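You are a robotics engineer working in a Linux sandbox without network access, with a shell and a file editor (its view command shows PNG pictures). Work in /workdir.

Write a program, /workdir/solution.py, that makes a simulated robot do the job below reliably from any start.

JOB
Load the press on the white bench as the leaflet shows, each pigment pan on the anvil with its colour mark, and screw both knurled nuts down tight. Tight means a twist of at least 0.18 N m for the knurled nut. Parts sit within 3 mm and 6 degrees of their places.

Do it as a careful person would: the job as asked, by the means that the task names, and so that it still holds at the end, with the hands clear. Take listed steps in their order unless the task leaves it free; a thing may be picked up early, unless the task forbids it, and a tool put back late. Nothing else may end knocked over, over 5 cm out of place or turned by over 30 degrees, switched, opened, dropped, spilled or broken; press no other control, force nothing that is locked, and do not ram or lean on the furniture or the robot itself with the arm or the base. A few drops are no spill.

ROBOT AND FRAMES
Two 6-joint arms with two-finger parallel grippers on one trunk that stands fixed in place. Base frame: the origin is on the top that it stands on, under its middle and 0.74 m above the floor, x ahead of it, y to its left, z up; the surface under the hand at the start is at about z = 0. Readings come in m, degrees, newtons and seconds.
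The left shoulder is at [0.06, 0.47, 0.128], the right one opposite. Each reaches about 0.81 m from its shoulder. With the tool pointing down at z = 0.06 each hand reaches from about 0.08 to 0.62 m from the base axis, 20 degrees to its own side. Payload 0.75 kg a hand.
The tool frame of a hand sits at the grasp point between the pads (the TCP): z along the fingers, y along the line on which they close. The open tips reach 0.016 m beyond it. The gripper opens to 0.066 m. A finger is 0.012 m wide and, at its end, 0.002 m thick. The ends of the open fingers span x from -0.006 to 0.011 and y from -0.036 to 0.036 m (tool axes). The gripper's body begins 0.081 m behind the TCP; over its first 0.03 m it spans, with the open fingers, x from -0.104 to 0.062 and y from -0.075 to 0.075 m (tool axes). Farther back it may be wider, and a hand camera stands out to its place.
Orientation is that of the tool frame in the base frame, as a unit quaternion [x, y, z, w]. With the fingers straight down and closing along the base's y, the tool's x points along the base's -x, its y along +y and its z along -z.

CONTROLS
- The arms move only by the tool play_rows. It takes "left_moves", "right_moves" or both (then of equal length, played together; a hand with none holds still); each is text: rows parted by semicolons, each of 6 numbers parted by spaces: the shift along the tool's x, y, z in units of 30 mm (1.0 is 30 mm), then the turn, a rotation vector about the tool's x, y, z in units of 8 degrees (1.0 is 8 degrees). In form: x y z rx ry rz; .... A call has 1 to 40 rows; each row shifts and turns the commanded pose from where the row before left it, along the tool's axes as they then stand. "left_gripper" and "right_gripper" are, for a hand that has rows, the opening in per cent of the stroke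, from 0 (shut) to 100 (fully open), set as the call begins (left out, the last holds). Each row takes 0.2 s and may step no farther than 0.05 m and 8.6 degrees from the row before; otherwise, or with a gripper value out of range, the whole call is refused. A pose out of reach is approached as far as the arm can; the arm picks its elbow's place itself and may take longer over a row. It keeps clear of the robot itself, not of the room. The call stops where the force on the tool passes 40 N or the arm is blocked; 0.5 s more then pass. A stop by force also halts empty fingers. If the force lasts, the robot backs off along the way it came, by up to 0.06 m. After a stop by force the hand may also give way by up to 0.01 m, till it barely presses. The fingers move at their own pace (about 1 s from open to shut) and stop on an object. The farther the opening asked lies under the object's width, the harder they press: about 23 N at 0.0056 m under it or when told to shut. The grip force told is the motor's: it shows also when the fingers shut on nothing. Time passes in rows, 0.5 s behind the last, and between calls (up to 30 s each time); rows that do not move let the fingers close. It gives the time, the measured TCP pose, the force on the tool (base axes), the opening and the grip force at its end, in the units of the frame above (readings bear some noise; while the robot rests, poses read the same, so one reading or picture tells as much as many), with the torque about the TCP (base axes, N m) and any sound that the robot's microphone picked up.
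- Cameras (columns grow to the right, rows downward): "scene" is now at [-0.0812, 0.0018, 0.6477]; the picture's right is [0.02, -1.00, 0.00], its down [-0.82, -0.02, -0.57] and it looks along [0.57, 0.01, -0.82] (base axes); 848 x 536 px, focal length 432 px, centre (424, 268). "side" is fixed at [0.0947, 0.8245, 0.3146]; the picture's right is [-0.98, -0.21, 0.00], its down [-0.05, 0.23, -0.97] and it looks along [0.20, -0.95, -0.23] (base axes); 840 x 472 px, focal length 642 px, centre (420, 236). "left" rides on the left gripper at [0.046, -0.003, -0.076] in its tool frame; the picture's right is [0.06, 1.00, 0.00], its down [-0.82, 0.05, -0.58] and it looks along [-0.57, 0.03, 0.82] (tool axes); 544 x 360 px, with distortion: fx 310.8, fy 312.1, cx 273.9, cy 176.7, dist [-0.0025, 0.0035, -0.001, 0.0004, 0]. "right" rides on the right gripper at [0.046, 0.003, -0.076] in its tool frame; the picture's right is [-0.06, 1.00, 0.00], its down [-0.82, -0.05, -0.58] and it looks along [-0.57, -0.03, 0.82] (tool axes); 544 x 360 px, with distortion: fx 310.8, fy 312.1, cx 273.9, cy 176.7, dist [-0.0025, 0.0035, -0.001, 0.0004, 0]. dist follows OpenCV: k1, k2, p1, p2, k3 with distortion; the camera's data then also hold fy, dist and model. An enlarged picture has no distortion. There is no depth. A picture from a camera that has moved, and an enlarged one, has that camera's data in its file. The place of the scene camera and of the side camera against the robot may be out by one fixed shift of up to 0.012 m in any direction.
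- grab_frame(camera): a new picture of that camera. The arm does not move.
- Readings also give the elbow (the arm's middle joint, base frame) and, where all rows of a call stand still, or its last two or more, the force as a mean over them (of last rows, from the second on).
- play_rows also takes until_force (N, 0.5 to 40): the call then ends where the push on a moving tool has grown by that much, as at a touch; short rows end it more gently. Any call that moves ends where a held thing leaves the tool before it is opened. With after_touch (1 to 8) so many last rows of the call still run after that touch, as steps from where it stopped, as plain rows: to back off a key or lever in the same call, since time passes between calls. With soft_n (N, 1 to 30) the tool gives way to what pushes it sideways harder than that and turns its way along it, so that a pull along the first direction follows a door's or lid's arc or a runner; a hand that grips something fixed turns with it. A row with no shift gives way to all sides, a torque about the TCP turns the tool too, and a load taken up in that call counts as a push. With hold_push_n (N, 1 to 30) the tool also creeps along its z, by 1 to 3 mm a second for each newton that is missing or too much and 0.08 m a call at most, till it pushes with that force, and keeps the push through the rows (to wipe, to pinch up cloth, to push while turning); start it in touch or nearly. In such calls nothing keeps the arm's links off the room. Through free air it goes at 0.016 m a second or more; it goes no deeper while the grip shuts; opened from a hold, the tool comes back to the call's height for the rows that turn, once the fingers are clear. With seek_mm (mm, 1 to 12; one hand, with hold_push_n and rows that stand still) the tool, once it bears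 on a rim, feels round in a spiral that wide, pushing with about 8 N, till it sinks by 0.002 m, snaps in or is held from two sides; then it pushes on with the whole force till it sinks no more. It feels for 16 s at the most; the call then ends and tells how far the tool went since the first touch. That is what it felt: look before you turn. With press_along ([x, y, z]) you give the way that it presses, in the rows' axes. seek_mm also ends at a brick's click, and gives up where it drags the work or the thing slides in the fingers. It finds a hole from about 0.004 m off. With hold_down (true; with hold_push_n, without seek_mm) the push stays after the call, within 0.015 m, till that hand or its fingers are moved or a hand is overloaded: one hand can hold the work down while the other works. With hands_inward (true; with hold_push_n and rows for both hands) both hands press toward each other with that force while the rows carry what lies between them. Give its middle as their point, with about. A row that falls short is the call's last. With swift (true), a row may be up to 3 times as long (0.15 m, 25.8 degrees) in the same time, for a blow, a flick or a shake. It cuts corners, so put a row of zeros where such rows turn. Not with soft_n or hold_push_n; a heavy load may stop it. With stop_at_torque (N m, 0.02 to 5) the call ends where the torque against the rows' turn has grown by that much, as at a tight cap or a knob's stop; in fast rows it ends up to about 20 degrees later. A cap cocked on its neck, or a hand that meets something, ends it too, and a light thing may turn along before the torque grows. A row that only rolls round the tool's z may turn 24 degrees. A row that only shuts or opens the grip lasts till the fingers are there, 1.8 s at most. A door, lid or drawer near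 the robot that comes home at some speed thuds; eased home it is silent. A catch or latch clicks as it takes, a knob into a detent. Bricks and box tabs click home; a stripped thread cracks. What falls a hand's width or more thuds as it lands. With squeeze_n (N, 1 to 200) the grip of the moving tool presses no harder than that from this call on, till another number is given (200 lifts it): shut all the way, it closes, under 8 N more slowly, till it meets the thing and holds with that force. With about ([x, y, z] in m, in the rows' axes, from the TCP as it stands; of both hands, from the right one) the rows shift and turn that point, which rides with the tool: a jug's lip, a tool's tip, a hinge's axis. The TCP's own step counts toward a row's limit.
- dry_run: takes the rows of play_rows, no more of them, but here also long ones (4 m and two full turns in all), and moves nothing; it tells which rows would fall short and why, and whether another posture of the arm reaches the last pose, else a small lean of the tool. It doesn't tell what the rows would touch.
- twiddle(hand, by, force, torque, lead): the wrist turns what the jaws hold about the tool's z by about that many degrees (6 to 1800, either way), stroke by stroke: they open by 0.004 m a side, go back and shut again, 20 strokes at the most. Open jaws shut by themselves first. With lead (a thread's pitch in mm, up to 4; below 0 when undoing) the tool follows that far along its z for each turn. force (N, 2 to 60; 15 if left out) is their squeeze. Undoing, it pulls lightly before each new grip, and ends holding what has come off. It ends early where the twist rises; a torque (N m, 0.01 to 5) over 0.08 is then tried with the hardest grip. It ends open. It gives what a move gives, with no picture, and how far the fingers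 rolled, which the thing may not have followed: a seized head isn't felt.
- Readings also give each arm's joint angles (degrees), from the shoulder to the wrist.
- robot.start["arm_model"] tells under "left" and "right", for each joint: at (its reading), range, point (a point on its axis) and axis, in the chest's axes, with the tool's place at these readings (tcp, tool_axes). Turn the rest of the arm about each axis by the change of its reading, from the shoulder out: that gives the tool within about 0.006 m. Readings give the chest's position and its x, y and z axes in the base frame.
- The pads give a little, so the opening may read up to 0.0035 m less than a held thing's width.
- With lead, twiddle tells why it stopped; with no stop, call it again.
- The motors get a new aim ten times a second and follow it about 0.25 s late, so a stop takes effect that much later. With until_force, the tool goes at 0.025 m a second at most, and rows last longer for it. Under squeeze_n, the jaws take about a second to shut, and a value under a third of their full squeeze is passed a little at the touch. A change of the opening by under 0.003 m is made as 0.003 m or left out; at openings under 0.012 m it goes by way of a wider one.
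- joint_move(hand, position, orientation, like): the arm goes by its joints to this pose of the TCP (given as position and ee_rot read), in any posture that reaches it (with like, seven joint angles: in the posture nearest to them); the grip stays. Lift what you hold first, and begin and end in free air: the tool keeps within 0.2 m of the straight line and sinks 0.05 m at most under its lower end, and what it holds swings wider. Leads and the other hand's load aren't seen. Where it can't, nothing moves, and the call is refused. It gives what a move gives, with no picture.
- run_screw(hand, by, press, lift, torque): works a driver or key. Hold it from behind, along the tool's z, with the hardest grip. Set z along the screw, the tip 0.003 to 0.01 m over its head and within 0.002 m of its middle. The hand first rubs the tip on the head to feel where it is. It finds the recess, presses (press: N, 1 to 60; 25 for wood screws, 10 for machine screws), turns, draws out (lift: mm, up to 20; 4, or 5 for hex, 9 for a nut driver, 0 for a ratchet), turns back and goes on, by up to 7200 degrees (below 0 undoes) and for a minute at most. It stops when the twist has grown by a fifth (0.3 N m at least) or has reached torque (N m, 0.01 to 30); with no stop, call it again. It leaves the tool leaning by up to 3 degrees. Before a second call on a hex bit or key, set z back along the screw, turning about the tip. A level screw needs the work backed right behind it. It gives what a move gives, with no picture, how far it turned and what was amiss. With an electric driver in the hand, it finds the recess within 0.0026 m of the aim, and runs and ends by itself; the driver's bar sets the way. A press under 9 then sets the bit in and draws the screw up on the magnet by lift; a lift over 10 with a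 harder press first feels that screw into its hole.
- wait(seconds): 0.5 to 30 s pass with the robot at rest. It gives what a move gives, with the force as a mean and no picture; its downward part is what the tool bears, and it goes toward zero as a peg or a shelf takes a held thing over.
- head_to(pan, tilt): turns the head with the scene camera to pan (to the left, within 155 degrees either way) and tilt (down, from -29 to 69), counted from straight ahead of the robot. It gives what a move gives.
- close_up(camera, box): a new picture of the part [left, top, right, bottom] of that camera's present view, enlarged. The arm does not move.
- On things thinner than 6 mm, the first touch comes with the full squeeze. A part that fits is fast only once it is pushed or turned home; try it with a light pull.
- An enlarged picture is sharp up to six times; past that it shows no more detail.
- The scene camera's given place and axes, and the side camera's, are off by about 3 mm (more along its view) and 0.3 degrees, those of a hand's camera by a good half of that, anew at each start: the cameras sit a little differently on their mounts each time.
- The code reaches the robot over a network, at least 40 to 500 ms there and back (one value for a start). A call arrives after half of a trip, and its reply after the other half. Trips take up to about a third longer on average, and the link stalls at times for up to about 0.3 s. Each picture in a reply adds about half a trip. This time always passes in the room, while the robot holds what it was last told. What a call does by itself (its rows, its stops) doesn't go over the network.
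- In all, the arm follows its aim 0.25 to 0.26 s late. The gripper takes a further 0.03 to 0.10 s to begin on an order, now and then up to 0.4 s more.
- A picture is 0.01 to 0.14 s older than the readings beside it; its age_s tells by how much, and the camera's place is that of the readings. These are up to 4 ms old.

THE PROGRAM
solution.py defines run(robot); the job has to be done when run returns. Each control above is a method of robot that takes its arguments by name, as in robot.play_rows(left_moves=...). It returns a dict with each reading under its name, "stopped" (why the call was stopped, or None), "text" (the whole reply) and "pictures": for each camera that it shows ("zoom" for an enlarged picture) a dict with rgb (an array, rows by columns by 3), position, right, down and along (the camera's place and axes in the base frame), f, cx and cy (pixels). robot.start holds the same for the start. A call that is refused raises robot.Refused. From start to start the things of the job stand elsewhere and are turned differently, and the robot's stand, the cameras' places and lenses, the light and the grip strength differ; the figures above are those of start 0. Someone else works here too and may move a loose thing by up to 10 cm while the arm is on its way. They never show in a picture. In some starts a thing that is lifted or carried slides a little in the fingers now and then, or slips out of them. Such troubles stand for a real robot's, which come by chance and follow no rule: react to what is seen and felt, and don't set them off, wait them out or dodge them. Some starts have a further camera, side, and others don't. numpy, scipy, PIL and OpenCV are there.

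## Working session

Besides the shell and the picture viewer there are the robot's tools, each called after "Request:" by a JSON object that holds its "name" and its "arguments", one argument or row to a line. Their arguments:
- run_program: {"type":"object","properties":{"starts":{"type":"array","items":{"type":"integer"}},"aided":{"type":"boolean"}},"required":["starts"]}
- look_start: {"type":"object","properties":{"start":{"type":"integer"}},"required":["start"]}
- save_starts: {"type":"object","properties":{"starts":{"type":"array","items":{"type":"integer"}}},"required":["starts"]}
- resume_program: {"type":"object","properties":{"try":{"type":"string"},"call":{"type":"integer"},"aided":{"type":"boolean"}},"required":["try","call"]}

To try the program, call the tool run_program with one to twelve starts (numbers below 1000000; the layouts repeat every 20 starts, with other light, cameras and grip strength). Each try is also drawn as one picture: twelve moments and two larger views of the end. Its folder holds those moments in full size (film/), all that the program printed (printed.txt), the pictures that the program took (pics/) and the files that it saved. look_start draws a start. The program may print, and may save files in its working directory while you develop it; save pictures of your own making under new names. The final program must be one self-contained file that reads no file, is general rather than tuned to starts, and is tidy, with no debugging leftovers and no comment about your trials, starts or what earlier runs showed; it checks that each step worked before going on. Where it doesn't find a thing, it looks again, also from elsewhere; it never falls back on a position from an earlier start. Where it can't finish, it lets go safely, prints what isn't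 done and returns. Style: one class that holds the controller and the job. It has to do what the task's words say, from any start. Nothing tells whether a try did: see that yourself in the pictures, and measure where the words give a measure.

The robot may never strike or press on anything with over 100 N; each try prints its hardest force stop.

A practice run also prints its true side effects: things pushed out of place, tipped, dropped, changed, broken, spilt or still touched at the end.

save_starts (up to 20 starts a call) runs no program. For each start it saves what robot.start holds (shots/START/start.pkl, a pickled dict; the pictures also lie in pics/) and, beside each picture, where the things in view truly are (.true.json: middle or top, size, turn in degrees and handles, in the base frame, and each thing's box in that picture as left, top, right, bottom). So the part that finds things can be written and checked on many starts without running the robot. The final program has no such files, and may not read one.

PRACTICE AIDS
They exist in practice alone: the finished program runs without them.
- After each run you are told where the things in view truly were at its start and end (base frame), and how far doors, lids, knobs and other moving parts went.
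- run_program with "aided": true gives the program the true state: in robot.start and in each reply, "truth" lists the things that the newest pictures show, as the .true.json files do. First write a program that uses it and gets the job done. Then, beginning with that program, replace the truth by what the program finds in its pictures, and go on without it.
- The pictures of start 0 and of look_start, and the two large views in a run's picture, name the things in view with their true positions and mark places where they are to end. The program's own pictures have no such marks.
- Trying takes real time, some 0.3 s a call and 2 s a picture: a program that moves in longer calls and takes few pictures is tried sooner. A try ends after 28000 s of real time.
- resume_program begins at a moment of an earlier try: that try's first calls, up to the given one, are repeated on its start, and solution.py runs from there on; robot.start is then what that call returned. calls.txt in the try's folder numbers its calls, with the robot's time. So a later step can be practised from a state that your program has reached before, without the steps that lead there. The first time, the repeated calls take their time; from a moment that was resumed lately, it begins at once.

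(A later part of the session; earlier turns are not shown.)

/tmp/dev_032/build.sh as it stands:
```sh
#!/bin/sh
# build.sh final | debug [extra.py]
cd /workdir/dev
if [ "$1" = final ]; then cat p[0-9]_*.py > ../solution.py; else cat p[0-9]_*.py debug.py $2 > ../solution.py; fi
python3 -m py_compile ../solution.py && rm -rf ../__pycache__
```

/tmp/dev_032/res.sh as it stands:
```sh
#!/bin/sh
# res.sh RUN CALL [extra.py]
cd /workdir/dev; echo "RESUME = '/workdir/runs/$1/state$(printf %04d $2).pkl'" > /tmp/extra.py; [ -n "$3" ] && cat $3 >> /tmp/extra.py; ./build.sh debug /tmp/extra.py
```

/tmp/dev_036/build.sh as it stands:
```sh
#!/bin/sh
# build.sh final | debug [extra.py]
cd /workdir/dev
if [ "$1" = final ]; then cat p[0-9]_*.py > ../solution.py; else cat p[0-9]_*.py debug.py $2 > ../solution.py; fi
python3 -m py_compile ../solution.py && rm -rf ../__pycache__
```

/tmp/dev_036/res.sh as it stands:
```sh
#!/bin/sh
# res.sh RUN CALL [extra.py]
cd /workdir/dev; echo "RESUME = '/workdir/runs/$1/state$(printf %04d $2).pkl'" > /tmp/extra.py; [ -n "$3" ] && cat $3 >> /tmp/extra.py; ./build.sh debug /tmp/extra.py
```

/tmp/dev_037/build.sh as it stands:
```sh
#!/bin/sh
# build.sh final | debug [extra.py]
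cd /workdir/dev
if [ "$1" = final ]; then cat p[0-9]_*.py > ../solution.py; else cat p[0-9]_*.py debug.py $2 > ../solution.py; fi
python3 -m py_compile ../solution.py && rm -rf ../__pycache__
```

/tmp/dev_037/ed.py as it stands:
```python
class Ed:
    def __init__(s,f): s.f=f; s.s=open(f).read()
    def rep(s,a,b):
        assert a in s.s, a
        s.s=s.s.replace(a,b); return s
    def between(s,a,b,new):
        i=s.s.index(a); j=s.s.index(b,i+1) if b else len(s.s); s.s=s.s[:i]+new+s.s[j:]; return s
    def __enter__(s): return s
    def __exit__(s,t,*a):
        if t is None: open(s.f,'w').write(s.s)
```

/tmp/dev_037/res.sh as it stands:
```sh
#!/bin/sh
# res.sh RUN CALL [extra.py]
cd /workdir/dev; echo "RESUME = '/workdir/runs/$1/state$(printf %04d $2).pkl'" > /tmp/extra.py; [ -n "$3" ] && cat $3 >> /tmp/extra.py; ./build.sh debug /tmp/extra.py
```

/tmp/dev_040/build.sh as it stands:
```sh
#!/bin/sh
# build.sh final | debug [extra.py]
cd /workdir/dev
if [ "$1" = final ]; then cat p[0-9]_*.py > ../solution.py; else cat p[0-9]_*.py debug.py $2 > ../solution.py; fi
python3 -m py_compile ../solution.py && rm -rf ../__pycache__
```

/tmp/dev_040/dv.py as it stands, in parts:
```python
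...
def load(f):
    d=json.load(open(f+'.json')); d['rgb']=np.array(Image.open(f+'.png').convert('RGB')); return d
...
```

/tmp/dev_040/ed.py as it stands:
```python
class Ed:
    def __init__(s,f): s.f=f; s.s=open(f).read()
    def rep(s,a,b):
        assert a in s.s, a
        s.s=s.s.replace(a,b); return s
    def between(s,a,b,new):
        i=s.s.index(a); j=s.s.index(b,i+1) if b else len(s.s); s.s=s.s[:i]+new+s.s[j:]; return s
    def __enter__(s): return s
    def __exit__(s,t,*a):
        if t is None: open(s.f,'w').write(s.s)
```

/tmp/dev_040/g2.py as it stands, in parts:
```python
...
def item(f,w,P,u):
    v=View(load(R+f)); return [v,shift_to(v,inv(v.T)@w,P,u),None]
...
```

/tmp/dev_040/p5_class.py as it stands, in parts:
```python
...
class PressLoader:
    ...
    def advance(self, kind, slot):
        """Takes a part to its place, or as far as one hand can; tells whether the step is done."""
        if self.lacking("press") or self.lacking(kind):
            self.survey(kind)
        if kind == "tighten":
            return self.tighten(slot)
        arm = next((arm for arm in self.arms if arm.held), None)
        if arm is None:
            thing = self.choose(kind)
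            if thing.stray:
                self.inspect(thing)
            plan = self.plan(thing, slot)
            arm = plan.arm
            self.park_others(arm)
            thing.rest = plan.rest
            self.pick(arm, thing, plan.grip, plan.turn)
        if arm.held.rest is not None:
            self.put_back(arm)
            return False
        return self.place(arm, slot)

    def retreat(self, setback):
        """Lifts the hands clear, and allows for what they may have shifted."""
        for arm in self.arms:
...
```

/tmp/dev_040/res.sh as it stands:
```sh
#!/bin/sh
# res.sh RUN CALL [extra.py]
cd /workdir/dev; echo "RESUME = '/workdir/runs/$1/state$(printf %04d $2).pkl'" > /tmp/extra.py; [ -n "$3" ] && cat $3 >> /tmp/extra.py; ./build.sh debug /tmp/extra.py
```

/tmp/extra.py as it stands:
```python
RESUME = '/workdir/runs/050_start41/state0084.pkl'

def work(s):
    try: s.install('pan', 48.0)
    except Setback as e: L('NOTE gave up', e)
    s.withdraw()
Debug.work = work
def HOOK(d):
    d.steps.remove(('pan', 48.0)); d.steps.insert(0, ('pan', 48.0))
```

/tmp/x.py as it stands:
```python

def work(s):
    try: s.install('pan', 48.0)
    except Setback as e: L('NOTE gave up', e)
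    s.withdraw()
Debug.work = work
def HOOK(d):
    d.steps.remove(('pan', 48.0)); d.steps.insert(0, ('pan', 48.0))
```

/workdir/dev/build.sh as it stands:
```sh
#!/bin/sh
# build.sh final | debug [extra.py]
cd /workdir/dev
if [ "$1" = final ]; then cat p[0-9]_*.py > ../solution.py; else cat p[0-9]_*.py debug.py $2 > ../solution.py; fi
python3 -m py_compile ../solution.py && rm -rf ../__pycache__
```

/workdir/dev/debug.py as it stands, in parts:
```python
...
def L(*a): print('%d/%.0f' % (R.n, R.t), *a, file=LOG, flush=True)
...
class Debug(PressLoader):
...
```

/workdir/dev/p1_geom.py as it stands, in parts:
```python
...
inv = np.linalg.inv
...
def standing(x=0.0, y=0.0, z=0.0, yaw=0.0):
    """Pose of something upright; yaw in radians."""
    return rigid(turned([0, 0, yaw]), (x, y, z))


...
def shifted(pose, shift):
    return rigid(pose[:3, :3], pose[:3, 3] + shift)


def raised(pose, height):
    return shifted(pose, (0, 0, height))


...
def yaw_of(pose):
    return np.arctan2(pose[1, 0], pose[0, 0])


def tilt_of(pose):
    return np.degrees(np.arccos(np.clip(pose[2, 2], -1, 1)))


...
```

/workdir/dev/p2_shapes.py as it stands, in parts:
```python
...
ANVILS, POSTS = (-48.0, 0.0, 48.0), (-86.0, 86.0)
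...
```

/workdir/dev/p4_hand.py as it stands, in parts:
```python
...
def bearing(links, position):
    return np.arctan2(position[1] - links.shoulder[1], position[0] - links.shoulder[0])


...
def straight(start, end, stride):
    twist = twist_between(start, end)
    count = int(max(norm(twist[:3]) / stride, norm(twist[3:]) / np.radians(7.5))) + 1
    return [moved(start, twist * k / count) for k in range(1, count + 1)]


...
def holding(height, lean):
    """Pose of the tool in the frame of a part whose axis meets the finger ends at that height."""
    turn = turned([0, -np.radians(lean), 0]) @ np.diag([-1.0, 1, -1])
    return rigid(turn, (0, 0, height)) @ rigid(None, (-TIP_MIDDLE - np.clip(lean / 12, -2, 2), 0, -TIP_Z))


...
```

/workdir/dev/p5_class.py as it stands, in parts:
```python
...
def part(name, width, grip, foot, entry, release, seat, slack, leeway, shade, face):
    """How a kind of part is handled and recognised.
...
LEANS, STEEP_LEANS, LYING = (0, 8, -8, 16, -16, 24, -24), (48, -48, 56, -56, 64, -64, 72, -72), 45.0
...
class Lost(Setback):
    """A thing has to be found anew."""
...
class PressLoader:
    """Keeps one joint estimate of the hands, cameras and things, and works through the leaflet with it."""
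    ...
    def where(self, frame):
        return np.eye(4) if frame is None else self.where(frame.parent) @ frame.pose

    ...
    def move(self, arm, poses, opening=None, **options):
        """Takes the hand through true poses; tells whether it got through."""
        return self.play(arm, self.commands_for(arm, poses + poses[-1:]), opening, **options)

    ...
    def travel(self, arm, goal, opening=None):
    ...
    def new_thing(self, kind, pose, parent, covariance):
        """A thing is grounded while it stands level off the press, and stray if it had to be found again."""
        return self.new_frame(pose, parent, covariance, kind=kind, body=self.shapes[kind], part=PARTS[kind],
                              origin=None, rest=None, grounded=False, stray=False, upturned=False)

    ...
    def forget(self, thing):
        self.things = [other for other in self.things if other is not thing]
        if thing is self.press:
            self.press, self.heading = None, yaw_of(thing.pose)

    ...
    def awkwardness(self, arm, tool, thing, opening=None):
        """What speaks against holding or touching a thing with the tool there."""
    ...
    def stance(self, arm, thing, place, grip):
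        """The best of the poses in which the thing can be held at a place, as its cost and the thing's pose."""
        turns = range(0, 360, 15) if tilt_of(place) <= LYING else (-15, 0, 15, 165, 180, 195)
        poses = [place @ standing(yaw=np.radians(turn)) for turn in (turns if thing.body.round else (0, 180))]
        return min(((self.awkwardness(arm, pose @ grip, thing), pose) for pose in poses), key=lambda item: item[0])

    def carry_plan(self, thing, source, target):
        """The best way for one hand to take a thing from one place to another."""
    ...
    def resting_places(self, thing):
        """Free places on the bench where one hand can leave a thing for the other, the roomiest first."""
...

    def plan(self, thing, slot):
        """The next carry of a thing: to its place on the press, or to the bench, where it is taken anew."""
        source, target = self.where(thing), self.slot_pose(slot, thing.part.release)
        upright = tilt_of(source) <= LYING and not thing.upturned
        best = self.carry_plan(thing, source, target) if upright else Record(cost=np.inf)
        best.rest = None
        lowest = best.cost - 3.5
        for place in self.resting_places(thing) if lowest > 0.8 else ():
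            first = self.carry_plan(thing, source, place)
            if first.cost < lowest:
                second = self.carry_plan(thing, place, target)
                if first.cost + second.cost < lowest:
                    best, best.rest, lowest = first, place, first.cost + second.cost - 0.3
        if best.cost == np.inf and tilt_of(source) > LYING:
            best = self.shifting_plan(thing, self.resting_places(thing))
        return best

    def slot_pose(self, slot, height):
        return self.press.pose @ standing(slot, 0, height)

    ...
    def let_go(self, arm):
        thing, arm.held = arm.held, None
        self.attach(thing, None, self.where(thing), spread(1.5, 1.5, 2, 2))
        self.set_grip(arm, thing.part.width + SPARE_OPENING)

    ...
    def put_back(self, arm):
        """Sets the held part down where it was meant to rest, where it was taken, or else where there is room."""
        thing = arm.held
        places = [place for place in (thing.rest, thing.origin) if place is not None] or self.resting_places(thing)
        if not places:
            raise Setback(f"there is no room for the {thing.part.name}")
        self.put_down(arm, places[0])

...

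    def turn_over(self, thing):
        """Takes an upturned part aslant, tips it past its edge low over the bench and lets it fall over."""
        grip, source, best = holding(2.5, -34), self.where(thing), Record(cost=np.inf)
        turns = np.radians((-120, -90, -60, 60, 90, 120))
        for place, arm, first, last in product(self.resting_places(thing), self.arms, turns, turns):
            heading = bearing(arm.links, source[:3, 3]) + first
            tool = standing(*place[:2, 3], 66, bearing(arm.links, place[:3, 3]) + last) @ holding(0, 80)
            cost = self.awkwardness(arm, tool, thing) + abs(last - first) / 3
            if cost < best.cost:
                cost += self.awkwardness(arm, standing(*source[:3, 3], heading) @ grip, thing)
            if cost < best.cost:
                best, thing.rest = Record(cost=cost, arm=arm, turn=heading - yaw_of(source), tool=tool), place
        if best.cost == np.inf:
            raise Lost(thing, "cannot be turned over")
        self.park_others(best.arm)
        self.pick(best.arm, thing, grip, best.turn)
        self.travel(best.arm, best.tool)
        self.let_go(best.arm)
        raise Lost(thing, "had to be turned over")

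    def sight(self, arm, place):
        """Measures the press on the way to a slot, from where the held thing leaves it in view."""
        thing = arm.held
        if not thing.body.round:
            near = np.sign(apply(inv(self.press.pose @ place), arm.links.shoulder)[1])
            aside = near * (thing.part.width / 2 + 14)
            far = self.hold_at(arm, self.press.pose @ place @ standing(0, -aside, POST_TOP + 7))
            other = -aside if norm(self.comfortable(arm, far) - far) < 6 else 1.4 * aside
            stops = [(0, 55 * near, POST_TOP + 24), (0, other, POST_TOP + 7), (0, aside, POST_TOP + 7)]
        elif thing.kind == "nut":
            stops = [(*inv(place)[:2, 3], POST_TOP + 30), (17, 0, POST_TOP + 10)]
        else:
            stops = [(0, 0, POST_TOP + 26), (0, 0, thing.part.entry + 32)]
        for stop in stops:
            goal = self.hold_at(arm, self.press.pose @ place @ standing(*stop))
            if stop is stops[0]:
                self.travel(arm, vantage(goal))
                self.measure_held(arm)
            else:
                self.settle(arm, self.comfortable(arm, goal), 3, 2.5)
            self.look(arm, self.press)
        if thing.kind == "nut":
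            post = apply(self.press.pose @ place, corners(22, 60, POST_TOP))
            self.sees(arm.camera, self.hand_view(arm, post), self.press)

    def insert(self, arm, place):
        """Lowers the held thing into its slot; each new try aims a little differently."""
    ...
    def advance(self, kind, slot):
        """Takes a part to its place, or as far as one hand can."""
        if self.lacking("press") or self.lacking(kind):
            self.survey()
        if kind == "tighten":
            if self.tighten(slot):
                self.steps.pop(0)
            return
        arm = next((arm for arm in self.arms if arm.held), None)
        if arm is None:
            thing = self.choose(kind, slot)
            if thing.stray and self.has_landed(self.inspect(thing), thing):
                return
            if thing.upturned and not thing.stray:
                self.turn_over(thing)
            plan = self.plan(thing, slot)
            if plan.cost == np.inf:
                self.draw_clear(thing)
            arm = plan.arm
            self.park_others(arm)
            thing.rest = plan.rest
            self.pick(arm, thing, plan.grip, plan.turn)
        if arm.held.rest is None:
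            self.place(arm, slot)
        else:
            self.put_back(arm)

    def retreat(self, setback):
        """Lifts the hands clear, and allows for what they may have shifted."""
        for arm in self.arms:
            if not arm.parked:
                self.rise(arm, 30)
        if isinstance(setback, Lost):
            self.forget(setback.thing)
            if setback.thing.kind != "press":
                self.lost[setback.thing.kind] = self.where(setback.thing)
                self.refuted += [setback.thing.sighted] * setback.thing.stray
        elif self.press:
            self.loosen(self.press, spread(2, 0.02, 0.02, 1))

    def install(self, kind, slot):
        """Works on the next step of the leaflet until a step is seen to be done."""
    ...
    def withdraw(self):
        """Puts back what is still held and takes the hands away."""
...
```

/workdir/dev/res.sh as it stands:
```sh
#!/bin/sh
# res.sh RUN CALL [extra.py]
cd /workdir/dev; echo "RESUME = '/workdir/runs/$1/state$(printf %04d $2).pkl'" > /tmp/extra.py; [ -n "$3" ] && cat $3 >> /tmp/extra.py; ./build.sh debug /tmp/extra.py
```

```bash
cd /workdir/dev; python3 - <<'E'
from ed import Ed
with Ed('p5_class.py') as e:
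    e.rep('''                self.refuted += [setback.thing.sighted] * setback.thing.stray
''', '''            if setback.thing.kind != "press" and setback.thing.stray:
                self.refuted.append(setback.thing.sighted)
''')
    e.between('''        if isinstance(setback, Lost):
            self.forget''', '''        elif self.press:''', '''        if isinstance(setback, Lost):
            thing = setback.thing
            self.forget(thing)
            if thing.kind != "press":
                self.lost[thing.kind] = self.where(thing)
                if thing.stray:
                    self.refuted.append(thing.sighted)
''')
E
grep -n '\] \* ' p[0-9]*.py | cut -c1-150; cat > t22.py <<'E'
from rp import *
st=pickle.load(open('../runs/050_start41/state0084.pkl','rb')); s=PressLoader.__new__(PressLoader); s.__dict__.update(st); s.bench.view.rgb=s.bench.view.rgb.astype(np.float32); s.bench.white=np.percentile(s.bench.view.rgb,75,axis=(0,1))
s.things.append(s.new_thing('nut',standing(100,50),None,0))
t=s.new_thing('pan',standing(130,-25),None,0); s.things.append(t); src=t.pose; pl=s.resting_places(t); print([p[:2,3] for p in pl])
f=lambda c:'%4.1f'%c if c<99 else ' -- '
A=np.radians(range(-150,151,30))
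for arm in s.arms:
  for lean in (-34,34): print(arm.name,'pick',lean,*[f(s.awkwardness(arm,standing(*src[:3,3],bearing(arm.links,src[:3,3])+a)@holding(2.5,lean),t)) for a in A])
  for p in pl: print(arm.name,'drop   ',*[f(s.awkwardness(arm,standing(*p[:2,3],66,bearing(arm.links,p[:3,3])+a)@holding(0,80),t)) for a in A])
E
python3 t22.py
```

```text
p3_vision.py:16:    gain = cv2.merge([8 / np.sqrt(level) / (GAMMA * (level / 255) ** (GAMMA - 1))] * 3 + [8 / np.sqrt(level)])
p3_vision.py:54:    rim = int(view.focal[0] * 0.006) + 2
p3_vision.py:92:    across = trace.normals[:, ::-1] * (-1, 1)
p3_vision.py:93:    ray = trace.pixels[:, None] + offsets[:, None] * trace.normals[:, None]
p3_vision.py:100:        strength[rows], weighted[rows] = contrast(change[rows], kind), contrast(change[rows] * gain[rows], kind)
p3_vision.py:131:        jacobian = np.hstack([pull] + [pull[:, (0, 1, 5, 6)] * (trace.pieces == k)[:, None] for k in pieces])
p3_vision.py:219:        found += [(votes[y, x], shifted(pose, np.r_[x - half, y - half, 0] * cell * pose[2, 3] / origin[2]))
p4_hand.py:12:    shoulder, elbow, wrist = np.array(model["point"])[[1, 3, 5]] * 1000
p4_hand.py:101:    return shifted(tool, tool[:3, 2] * (1, 1, 0) * (tool[2, 3] - 55) / tool[2, 2])
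p5_class.py:90:                             anchors=[], bias=np.zeros(6), opening=start[name + "_grip_width"] * 1000,
p5_class.py:174:        if found.score < demands[0] * body.clear or found.seen < demands[1] or found.surprise > demands[2]:
p5_class.py:204:            arm.opening = reply[arm.name + "_grip_width"] * 1000
p5_class.py:260:        commands += [led(arm.links, aim, UP, lift)] * 2
p5_class.py:267:            if self.play(arm, [arm.command] * 3, opening):
p5_class.py:500:            ways += [(FALLEN_SHAPES, self.fallen_guesses)] + [(UPTURNED_SHAPES, self.flat_guesses)] * (kind == "pan")
p5_class.py:843:        self.play(arm, [raised(arm.command, 4.5)] * 2)
p5_class.py:963:                self.move(arm, [raised(foot, height + (9 if height > THREAD_END - 2.5 else 2))] * 2)
p5_class.py:984:                    down = offset[2] + POSTS[1] * abs(thing.pose[2, 0]) < (2.6 if thing.kind == "bar" else 7)
p5_class.py:1050:        self.move(arm, [arm.pose] * 4 + [raised(pose, 10) for pose in [arm.pose] + way_back], opening)
[array([130., -25.]), array([130., -50.]), array([130., -75.]), array([ 130., -100.])]
left pick -34  --   --   --   --   --   --   --   --   --   --   0.4
left pick 34  --   --   --   --   0.2  --   --   --   --   --   -- 
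left drop     --   --   --   0.5  0.5  --   --   --   --   --   -- 
left drop     --   --   --   --   0.5  --   --   --   --   --   -- 
left drop     --   --   --   --   0.7  --   --   --   --   --   -- 
left drop     --   --   --   --   --   --   --   --   --   --   -- 
right pick -34  --   --   --   --   9.6  --   --   --   --   --   -- 
right pick 34  --   --   --   --   --   --   --   --   --   --  16.4
right drop     --   --   --   --   --   --   --   --   --   --   -- 
right drop     --   --   --   --   1.0  --   --   --   --   --   -- 
right drop     --   --   --   --   --   --   --   1.2  --   --   -- 
right drop     --   --   --  12.2  --   --   --   0.6  --   --   -- 
```

```bash
cd /workdir/dev; python3 - <<'E'
from ed import Ed
with Ed('p5_class.py') as e:
    e.between('''    def turn_over(self, thing):''', '''    def sight(self''', '''    def turn_over(self, arm):
        """Tips the held part past its edge low over the bench, and lets it fall over."""
        thing = arm.held
        cost, tool = self.tipping_stance(arm, thing)
        if cost == np.inf:
            self.put_back(arm)
            return
        self.travel(arm, raised(tool, 90))
        self.move(arm, straight(arm.pose, tool, 12))
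        self.let_go(arm)
        self.move(arm, straight(arm.pose, raised(tool, 90), 15))
        raise Lost(thing, "had to be turned over")

''')
    e.between('''    def plan(self, thing, slot):''', '''        if best.cost == np.inf and tilt_of(source) > LYING:''', '''    def tipping_stance(self, arm, thing):
        """The best of the poses in which a hand lies almost level over a free place, with its cost."""
        tools = [standing(*place[:2, 3], 66, yaw) @ holding(0, 80)
                 for place in self.resting_places(thing) for yaw in np.radians(range(0, 360, 15))]
        costs = [(self.awkwardness(arm, tool, thing), tool) for tool in tools]
        return min(costs, key=lambda item: item[0], default=(np.inf, None))

    def tipping_plan(self, thing, source):
        """The best way for one hand to take an upturned part aslant and turn it over."""
        best, grip = Record(cost=np.inf), holding(2.5, -34)
        for arm in self.arms:
            cost, pose = self.stance(arm, thing, source, grip)
            if cost < best.cost:
                cost += self.tipping_stance(arm, thing)[0]
            if cost < best.cost:
                best = Record(cost=cost, arm=arm, grip=grip, turn=yaw_of(inv(source) @ pose))
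        return best

    def plan(self, thing, slot):
        """The next carry of a thing: its last one, or one to the bench, where it is taken anew."""
        def last(start):
            return self.tipping_plan(thing, start) if thing.upturned else self.carry_plan(thing, start, target)

        source, target = self.where(thing), self.slot_pose(slot, thing.part.release)
        best = Record(cost=np.inf) if tilt_of(source) > LYING or thing.upturned and thing.stray else last(source)
        best.rest = None
        lowest = best.cost - 3.5
        for place in self.resting_places(thing) if lowest > 0.8 else ():
            first = self.carry_plan(thing, source, place)
            if first.cost < lowest:
                second = last(place)
                if first.cost + second.cost < lowest:
                    best, best.rest, lowest = first, place, first.cost + second.cost - 0.3
''')
    e.rep('''            if thing.upturned and not thing.stray:
                self.turn_over(thing)
''', '')
    e.rep('''        if arm.held.rest is None:
            self.place(arm, slot)
        else:
            self.put_back(arm)
''', '''        if arm.held.rest is not None:
            self.put_back(arm)
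        elif arm.held.upturned:
            self.turn_over(arm)
        else:
            self.place(arm, slot)
''')
E
awk 'length>120{print FILENAME": "FNR}' p[0-9]*.py; sh res.sh 050_start41 84 /tmp/x.py
```

```text
(no output)
```

Request:
{"name": "resume_program", "arguments": {
  "try": "runs/050_start41",
  "call": 84
}}

```text
start 41: the program ran to its end; ended at 443 s after 99 calls; force stops 0; side effects: none; picture: runs/056_start41/film.png
truly, at the start (base frame, m): three pan press middle [0.287, -0.091, 0.046], turned -18.0 degrees; pan of loose green pigment middle [0.208, 0.081, 0.015], turned -82.0 degrees; die collar middle [0.269, 0.234, 0.015], turned -82.0 degrees; pressing tile middle [0.348, 0.244, 0.014], turned -82.0 degrees; brass plunger middle [0.208, -0.362, 0.021], turned -85.0 degrees; pan of loose purple pigment middle [0.19, 0.223, 0.015], turned -82.0 degrees; die collar middle [0.278, 0.162, 0.015], turned -82.0 degrees; pressing tile middle [0.358, 0.173, 0.014], turned -82.0 degrees; brass plunger middle [0.213, -0.421, 0.021], turned -85.0 degrees; pan of loose orange pigment middle [0.199, 0.152, 0.015], turned -82.0 degrees; die collar middle [0.288, 0.091, 0.015], turned -82.0 degrees; pressing tile middle [0.367, 0.102, 0.014], turned -82.0 degrees; brass plunger middle [0.218, -0.481, 0.021], turned -85.0 degrees; guide plate middle [0.33, -0.411, 0.022], turned -85.0 degrees; pressure bar middle [0.397, -0.405, 0.018], turned -85.0 degrees; knurled nut middle [0.262, -0.377, 0.012], turned -85.0 degrees
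truly, at the end (base frame, m): three pan press middle [0.287, -0.091, 0.046], turned -18.0 degrees; pan of loose green pigment middle [0.241, -0.076, 0.024], turned 4.0 degrees; die collar middle [0.269, 0.234, 0.015], turned -82.0 degrees; pressing tile middle [0.348, 0.244, 0.014], turned -82.0 degrees; brass plunger middle [0.208, -0.362, 0.021], turned -85.0 degrees; pan of loose purple pigment middle [0.19, 0.223, 0.015], turned -82.0 degrees; die collar middle [0.278, 0.162, 0.015], turned -82.0 degrees; pressing tile middle [0.358, 0.173, 0.014], turned -82.0 degrees; brass plunger middle [0.213, -0.421, 0.021], turned -85.0 degrees; pan of loose orange pigment middle [0.333, -0.107, 0.024], turned 43.0 degrees; die collar middle [0.288, 0.091, 0.015], turned -82.0 degrees; pressing tile middle [0.367, 0.102, 0.014], turned -82.0 degrees; brass plunger middle [0.218, -0.481, 0.021], turned -85.0 degrees; guide plate middle [0.33, -0.411, 0.022], turned -85.0 degrees; pressure bar middle [0.397, -0.405, 0.018], turned -85.0 degrees; knurled nut middle [0.262, -0.377, 0.012], turned -85.0 degrees
```

```bash
cd /workdir/dev; grep "NOTE\|SETB\|SEATED\|PLAN\|SURV\|!!" ../runs/056_start41/log.txt | cut -c1-200; tail -5 ../runs/056_start41/printed.txt
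```

```text
84/0 SURVEY
96/254 NOTE found [('nut', [100, 50, 0], 0), ('pan', [145, 15, 13], 0)]
101/269 NOTE lies pan [147.  19.  -3.] tilt 0 on press [-166.   57.] True UPTURNED
101/269 PLAN pan 48.0 left cost 0.4 lean 0 rest [130. -25.] 1.3s
129/322 PLAN pan 48.0 left cost 0.8 lean -34 rest None 0.1s
143/366 SETBACK the pan had to be turned over
144/367 SURVEY
150/376 NOTE found [('pan', [134, -10, 13], 0)]
154/389 NOTE lies pan [140. -10.   3.] tilt 0 on press [-165.   27.] True 
154/389 PLAN pan 48.0 right cost 0.5 lean 0 rest None 0.0s
182/436 SEATED pan True [ 0.4 -0.6  0.1] tilt 0.5
```

```bash
cd /workdir/dev; cat > /tmp/x.py <<'E'

def work(s):
    for x in POSTS:
        try: s.install('nut', x)
        except Setback as e: L('NOTE gave up', e)
    s.withdraw()
Debug.work = work
def HOOK(d):
    for x in POSTS[::-1]: d.steps.remove(('nut', x)); d.steps.insert(0, ('nut', x))
    d.lost['nut'] = standing(130, 40, 60); d.things = [t for t in d.things if t.kind != 'nut']
    for t in d.things:
        if t.pose[1, 3] > 50: t.pose = shifted(t.pose, (17, 1, 0))
E
sh res.sh 052_start41 81 /tmp/x.py
```

```text
(no output)
```

Request:
{"name": "resume_program", "arguments": {
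  "try": "runs/052_start41",
  "call": 81
}}

```text
start 41: the program ran to its end; ended at 487 s after 129 calls; force stops 0; side effects: none; picture: runs/057_start41/film.png
truly, at the start (base frame, m): three pan press middle [0.287, -0.091, 0.046], turned -18.0 degrees; pan of loose green pigment middle [0.208, 0.081, 0.015], turned -82.0 degrees; die collar middle [0.269, 0.234, 0.015], turned -82.0 degrees; pressing tile middle [0.348, 0.244, 0.014], turned -82.0 degrees; brass plunger middle [0.208, -0.362, 0.021], turned -85.0 degrees; pan of loose purple pigment middle [0.19, 0.223, 0.015], turned -82.0 degrees; die collar middle [0.278, 0.162, 0.015], turned -82.0 degrees; pressing tile middle [0.358, 0.173, 0.014], turned -82.0 degrees; brass plunger middle [0.213, -0.421, 0.021], turned -85.0 degrees; pan of loose orange pigment middle [0.199, 0.152, 0.015], turned -82.0 degrees; die collar middle [0.288, 0.091, 0.015], turned -82.0 degrees; pressing tile middle [0.367, 0.102, 0.014], turned -82.0 degrees; brass plunger middle [0.218, -0.481, 0.021], turned -85.0 degrees; guide plate middle [0.33, -0.411, 0.022], turned -85.0 degrees; pressure bar middle [0.397, -0.405, 0.018], turned -85.0 degrees; knurled nut middle [0.262, -0.377, 0.012], turned -85.0 degrees
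truly, at the end (base frame, m): three pan press middle [0.287, -0.092, 0.046], turned -18.0 degrees; pan of loose green pigment middle [0.241, -0.077, 0.024], turned 4.0 degrees; die collar middle [0.283, 0.234, 0.015], turned -80.0 degrees; pressing tile middle [0.362, 0.247, 0.014], turned -80.0 degrees; brass plunger middle [0.208, -0.362, 0.021], turned -85.0 degrees; pan of loose purple pigment middle [0.204, 0.22, 0.015], turned -80.0 degrees; die collar middle [0.295, 0.163, 0.015], turned -80.0 degrees; pressing tile middle [0.374, 0.176, 0.014], turned -80.0 degrees; brass plunger middle [0.213, -0.421, 0.021], turned -85.0 degrees; pan of loose orange pigment middle [0.217, 0.149, 0.015], turned -80.0 degrees; die collar middle [0.308, 0.092, 0.015], turned -80.0 degrees; pressing tile middle [0.387, 0.105, 0.014], turned -80.0 degrees; brass plunger middle [0.218, -0.481, 0.021], turned -85.0 degrees; guide plate middle [0.33, -0.411, 0.022], turned -85.0 degrees; pressure bar middle [0.397, -0.405, 0.018], turned -85.0 degrees; knurled nut middle [0.205, -0.066, 0.091], turned -52.0 degrees
```

```bash
cd /workdir/dev; grep "NOTE\|SETB\|SEATED\|PLAN\|SURV\|!!" ../runs/057_start41/log.txt | cut -c1-200; tail -5 ../runs/057_start41/printed.txt
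```

```text
81/0 SURVEY
86/219 NOTE found [('nut', [165, -135, 4], 0), ('nut', [136, 47, 4], 0)]
90/240 NOTE lies nut [ 166. -135.    3.] tilt 0 on press [-100.  -84.] True 
90/240 PLAN nut -86.0 right cost 0.6 lean 0 rest None 0.1s
119/289 SEATED nut True [ 0.  -1.   0.1] tilt 0.1
124/302 NOTE lies nut [141.  47.   2.] tilt 0 on press [-179.   83.] True UPTURNED
124/302 PLAN nut 86.0 left cost 0.1 lean 0 rest [130. 100.] 1.1s
149/343 PLAN nut 86.0 left cost 0.5 lean -34 rest None 0.2s
162/379 SETBACK the knurled nut had to be turned over
163/380 SURVEY
169/389 NOTE found [('nut', [95, 53, 4], 0)]
173/410 NOTE lies nut [96. 54.  2.] tilt 0 on press [-224.   75.] True 
173/410 PLAN nut 86.0 right cost 0.6 lean 0 rest None 0.1s
209/480 SEATED nut True [-0.6 -0.8 -0.4] tilt 0.6
```

```bash
cd /workdir/dev; cp -r /workdir/dev /tmp/dev_058; sh build.sh debug
```

```text
(no output)
```

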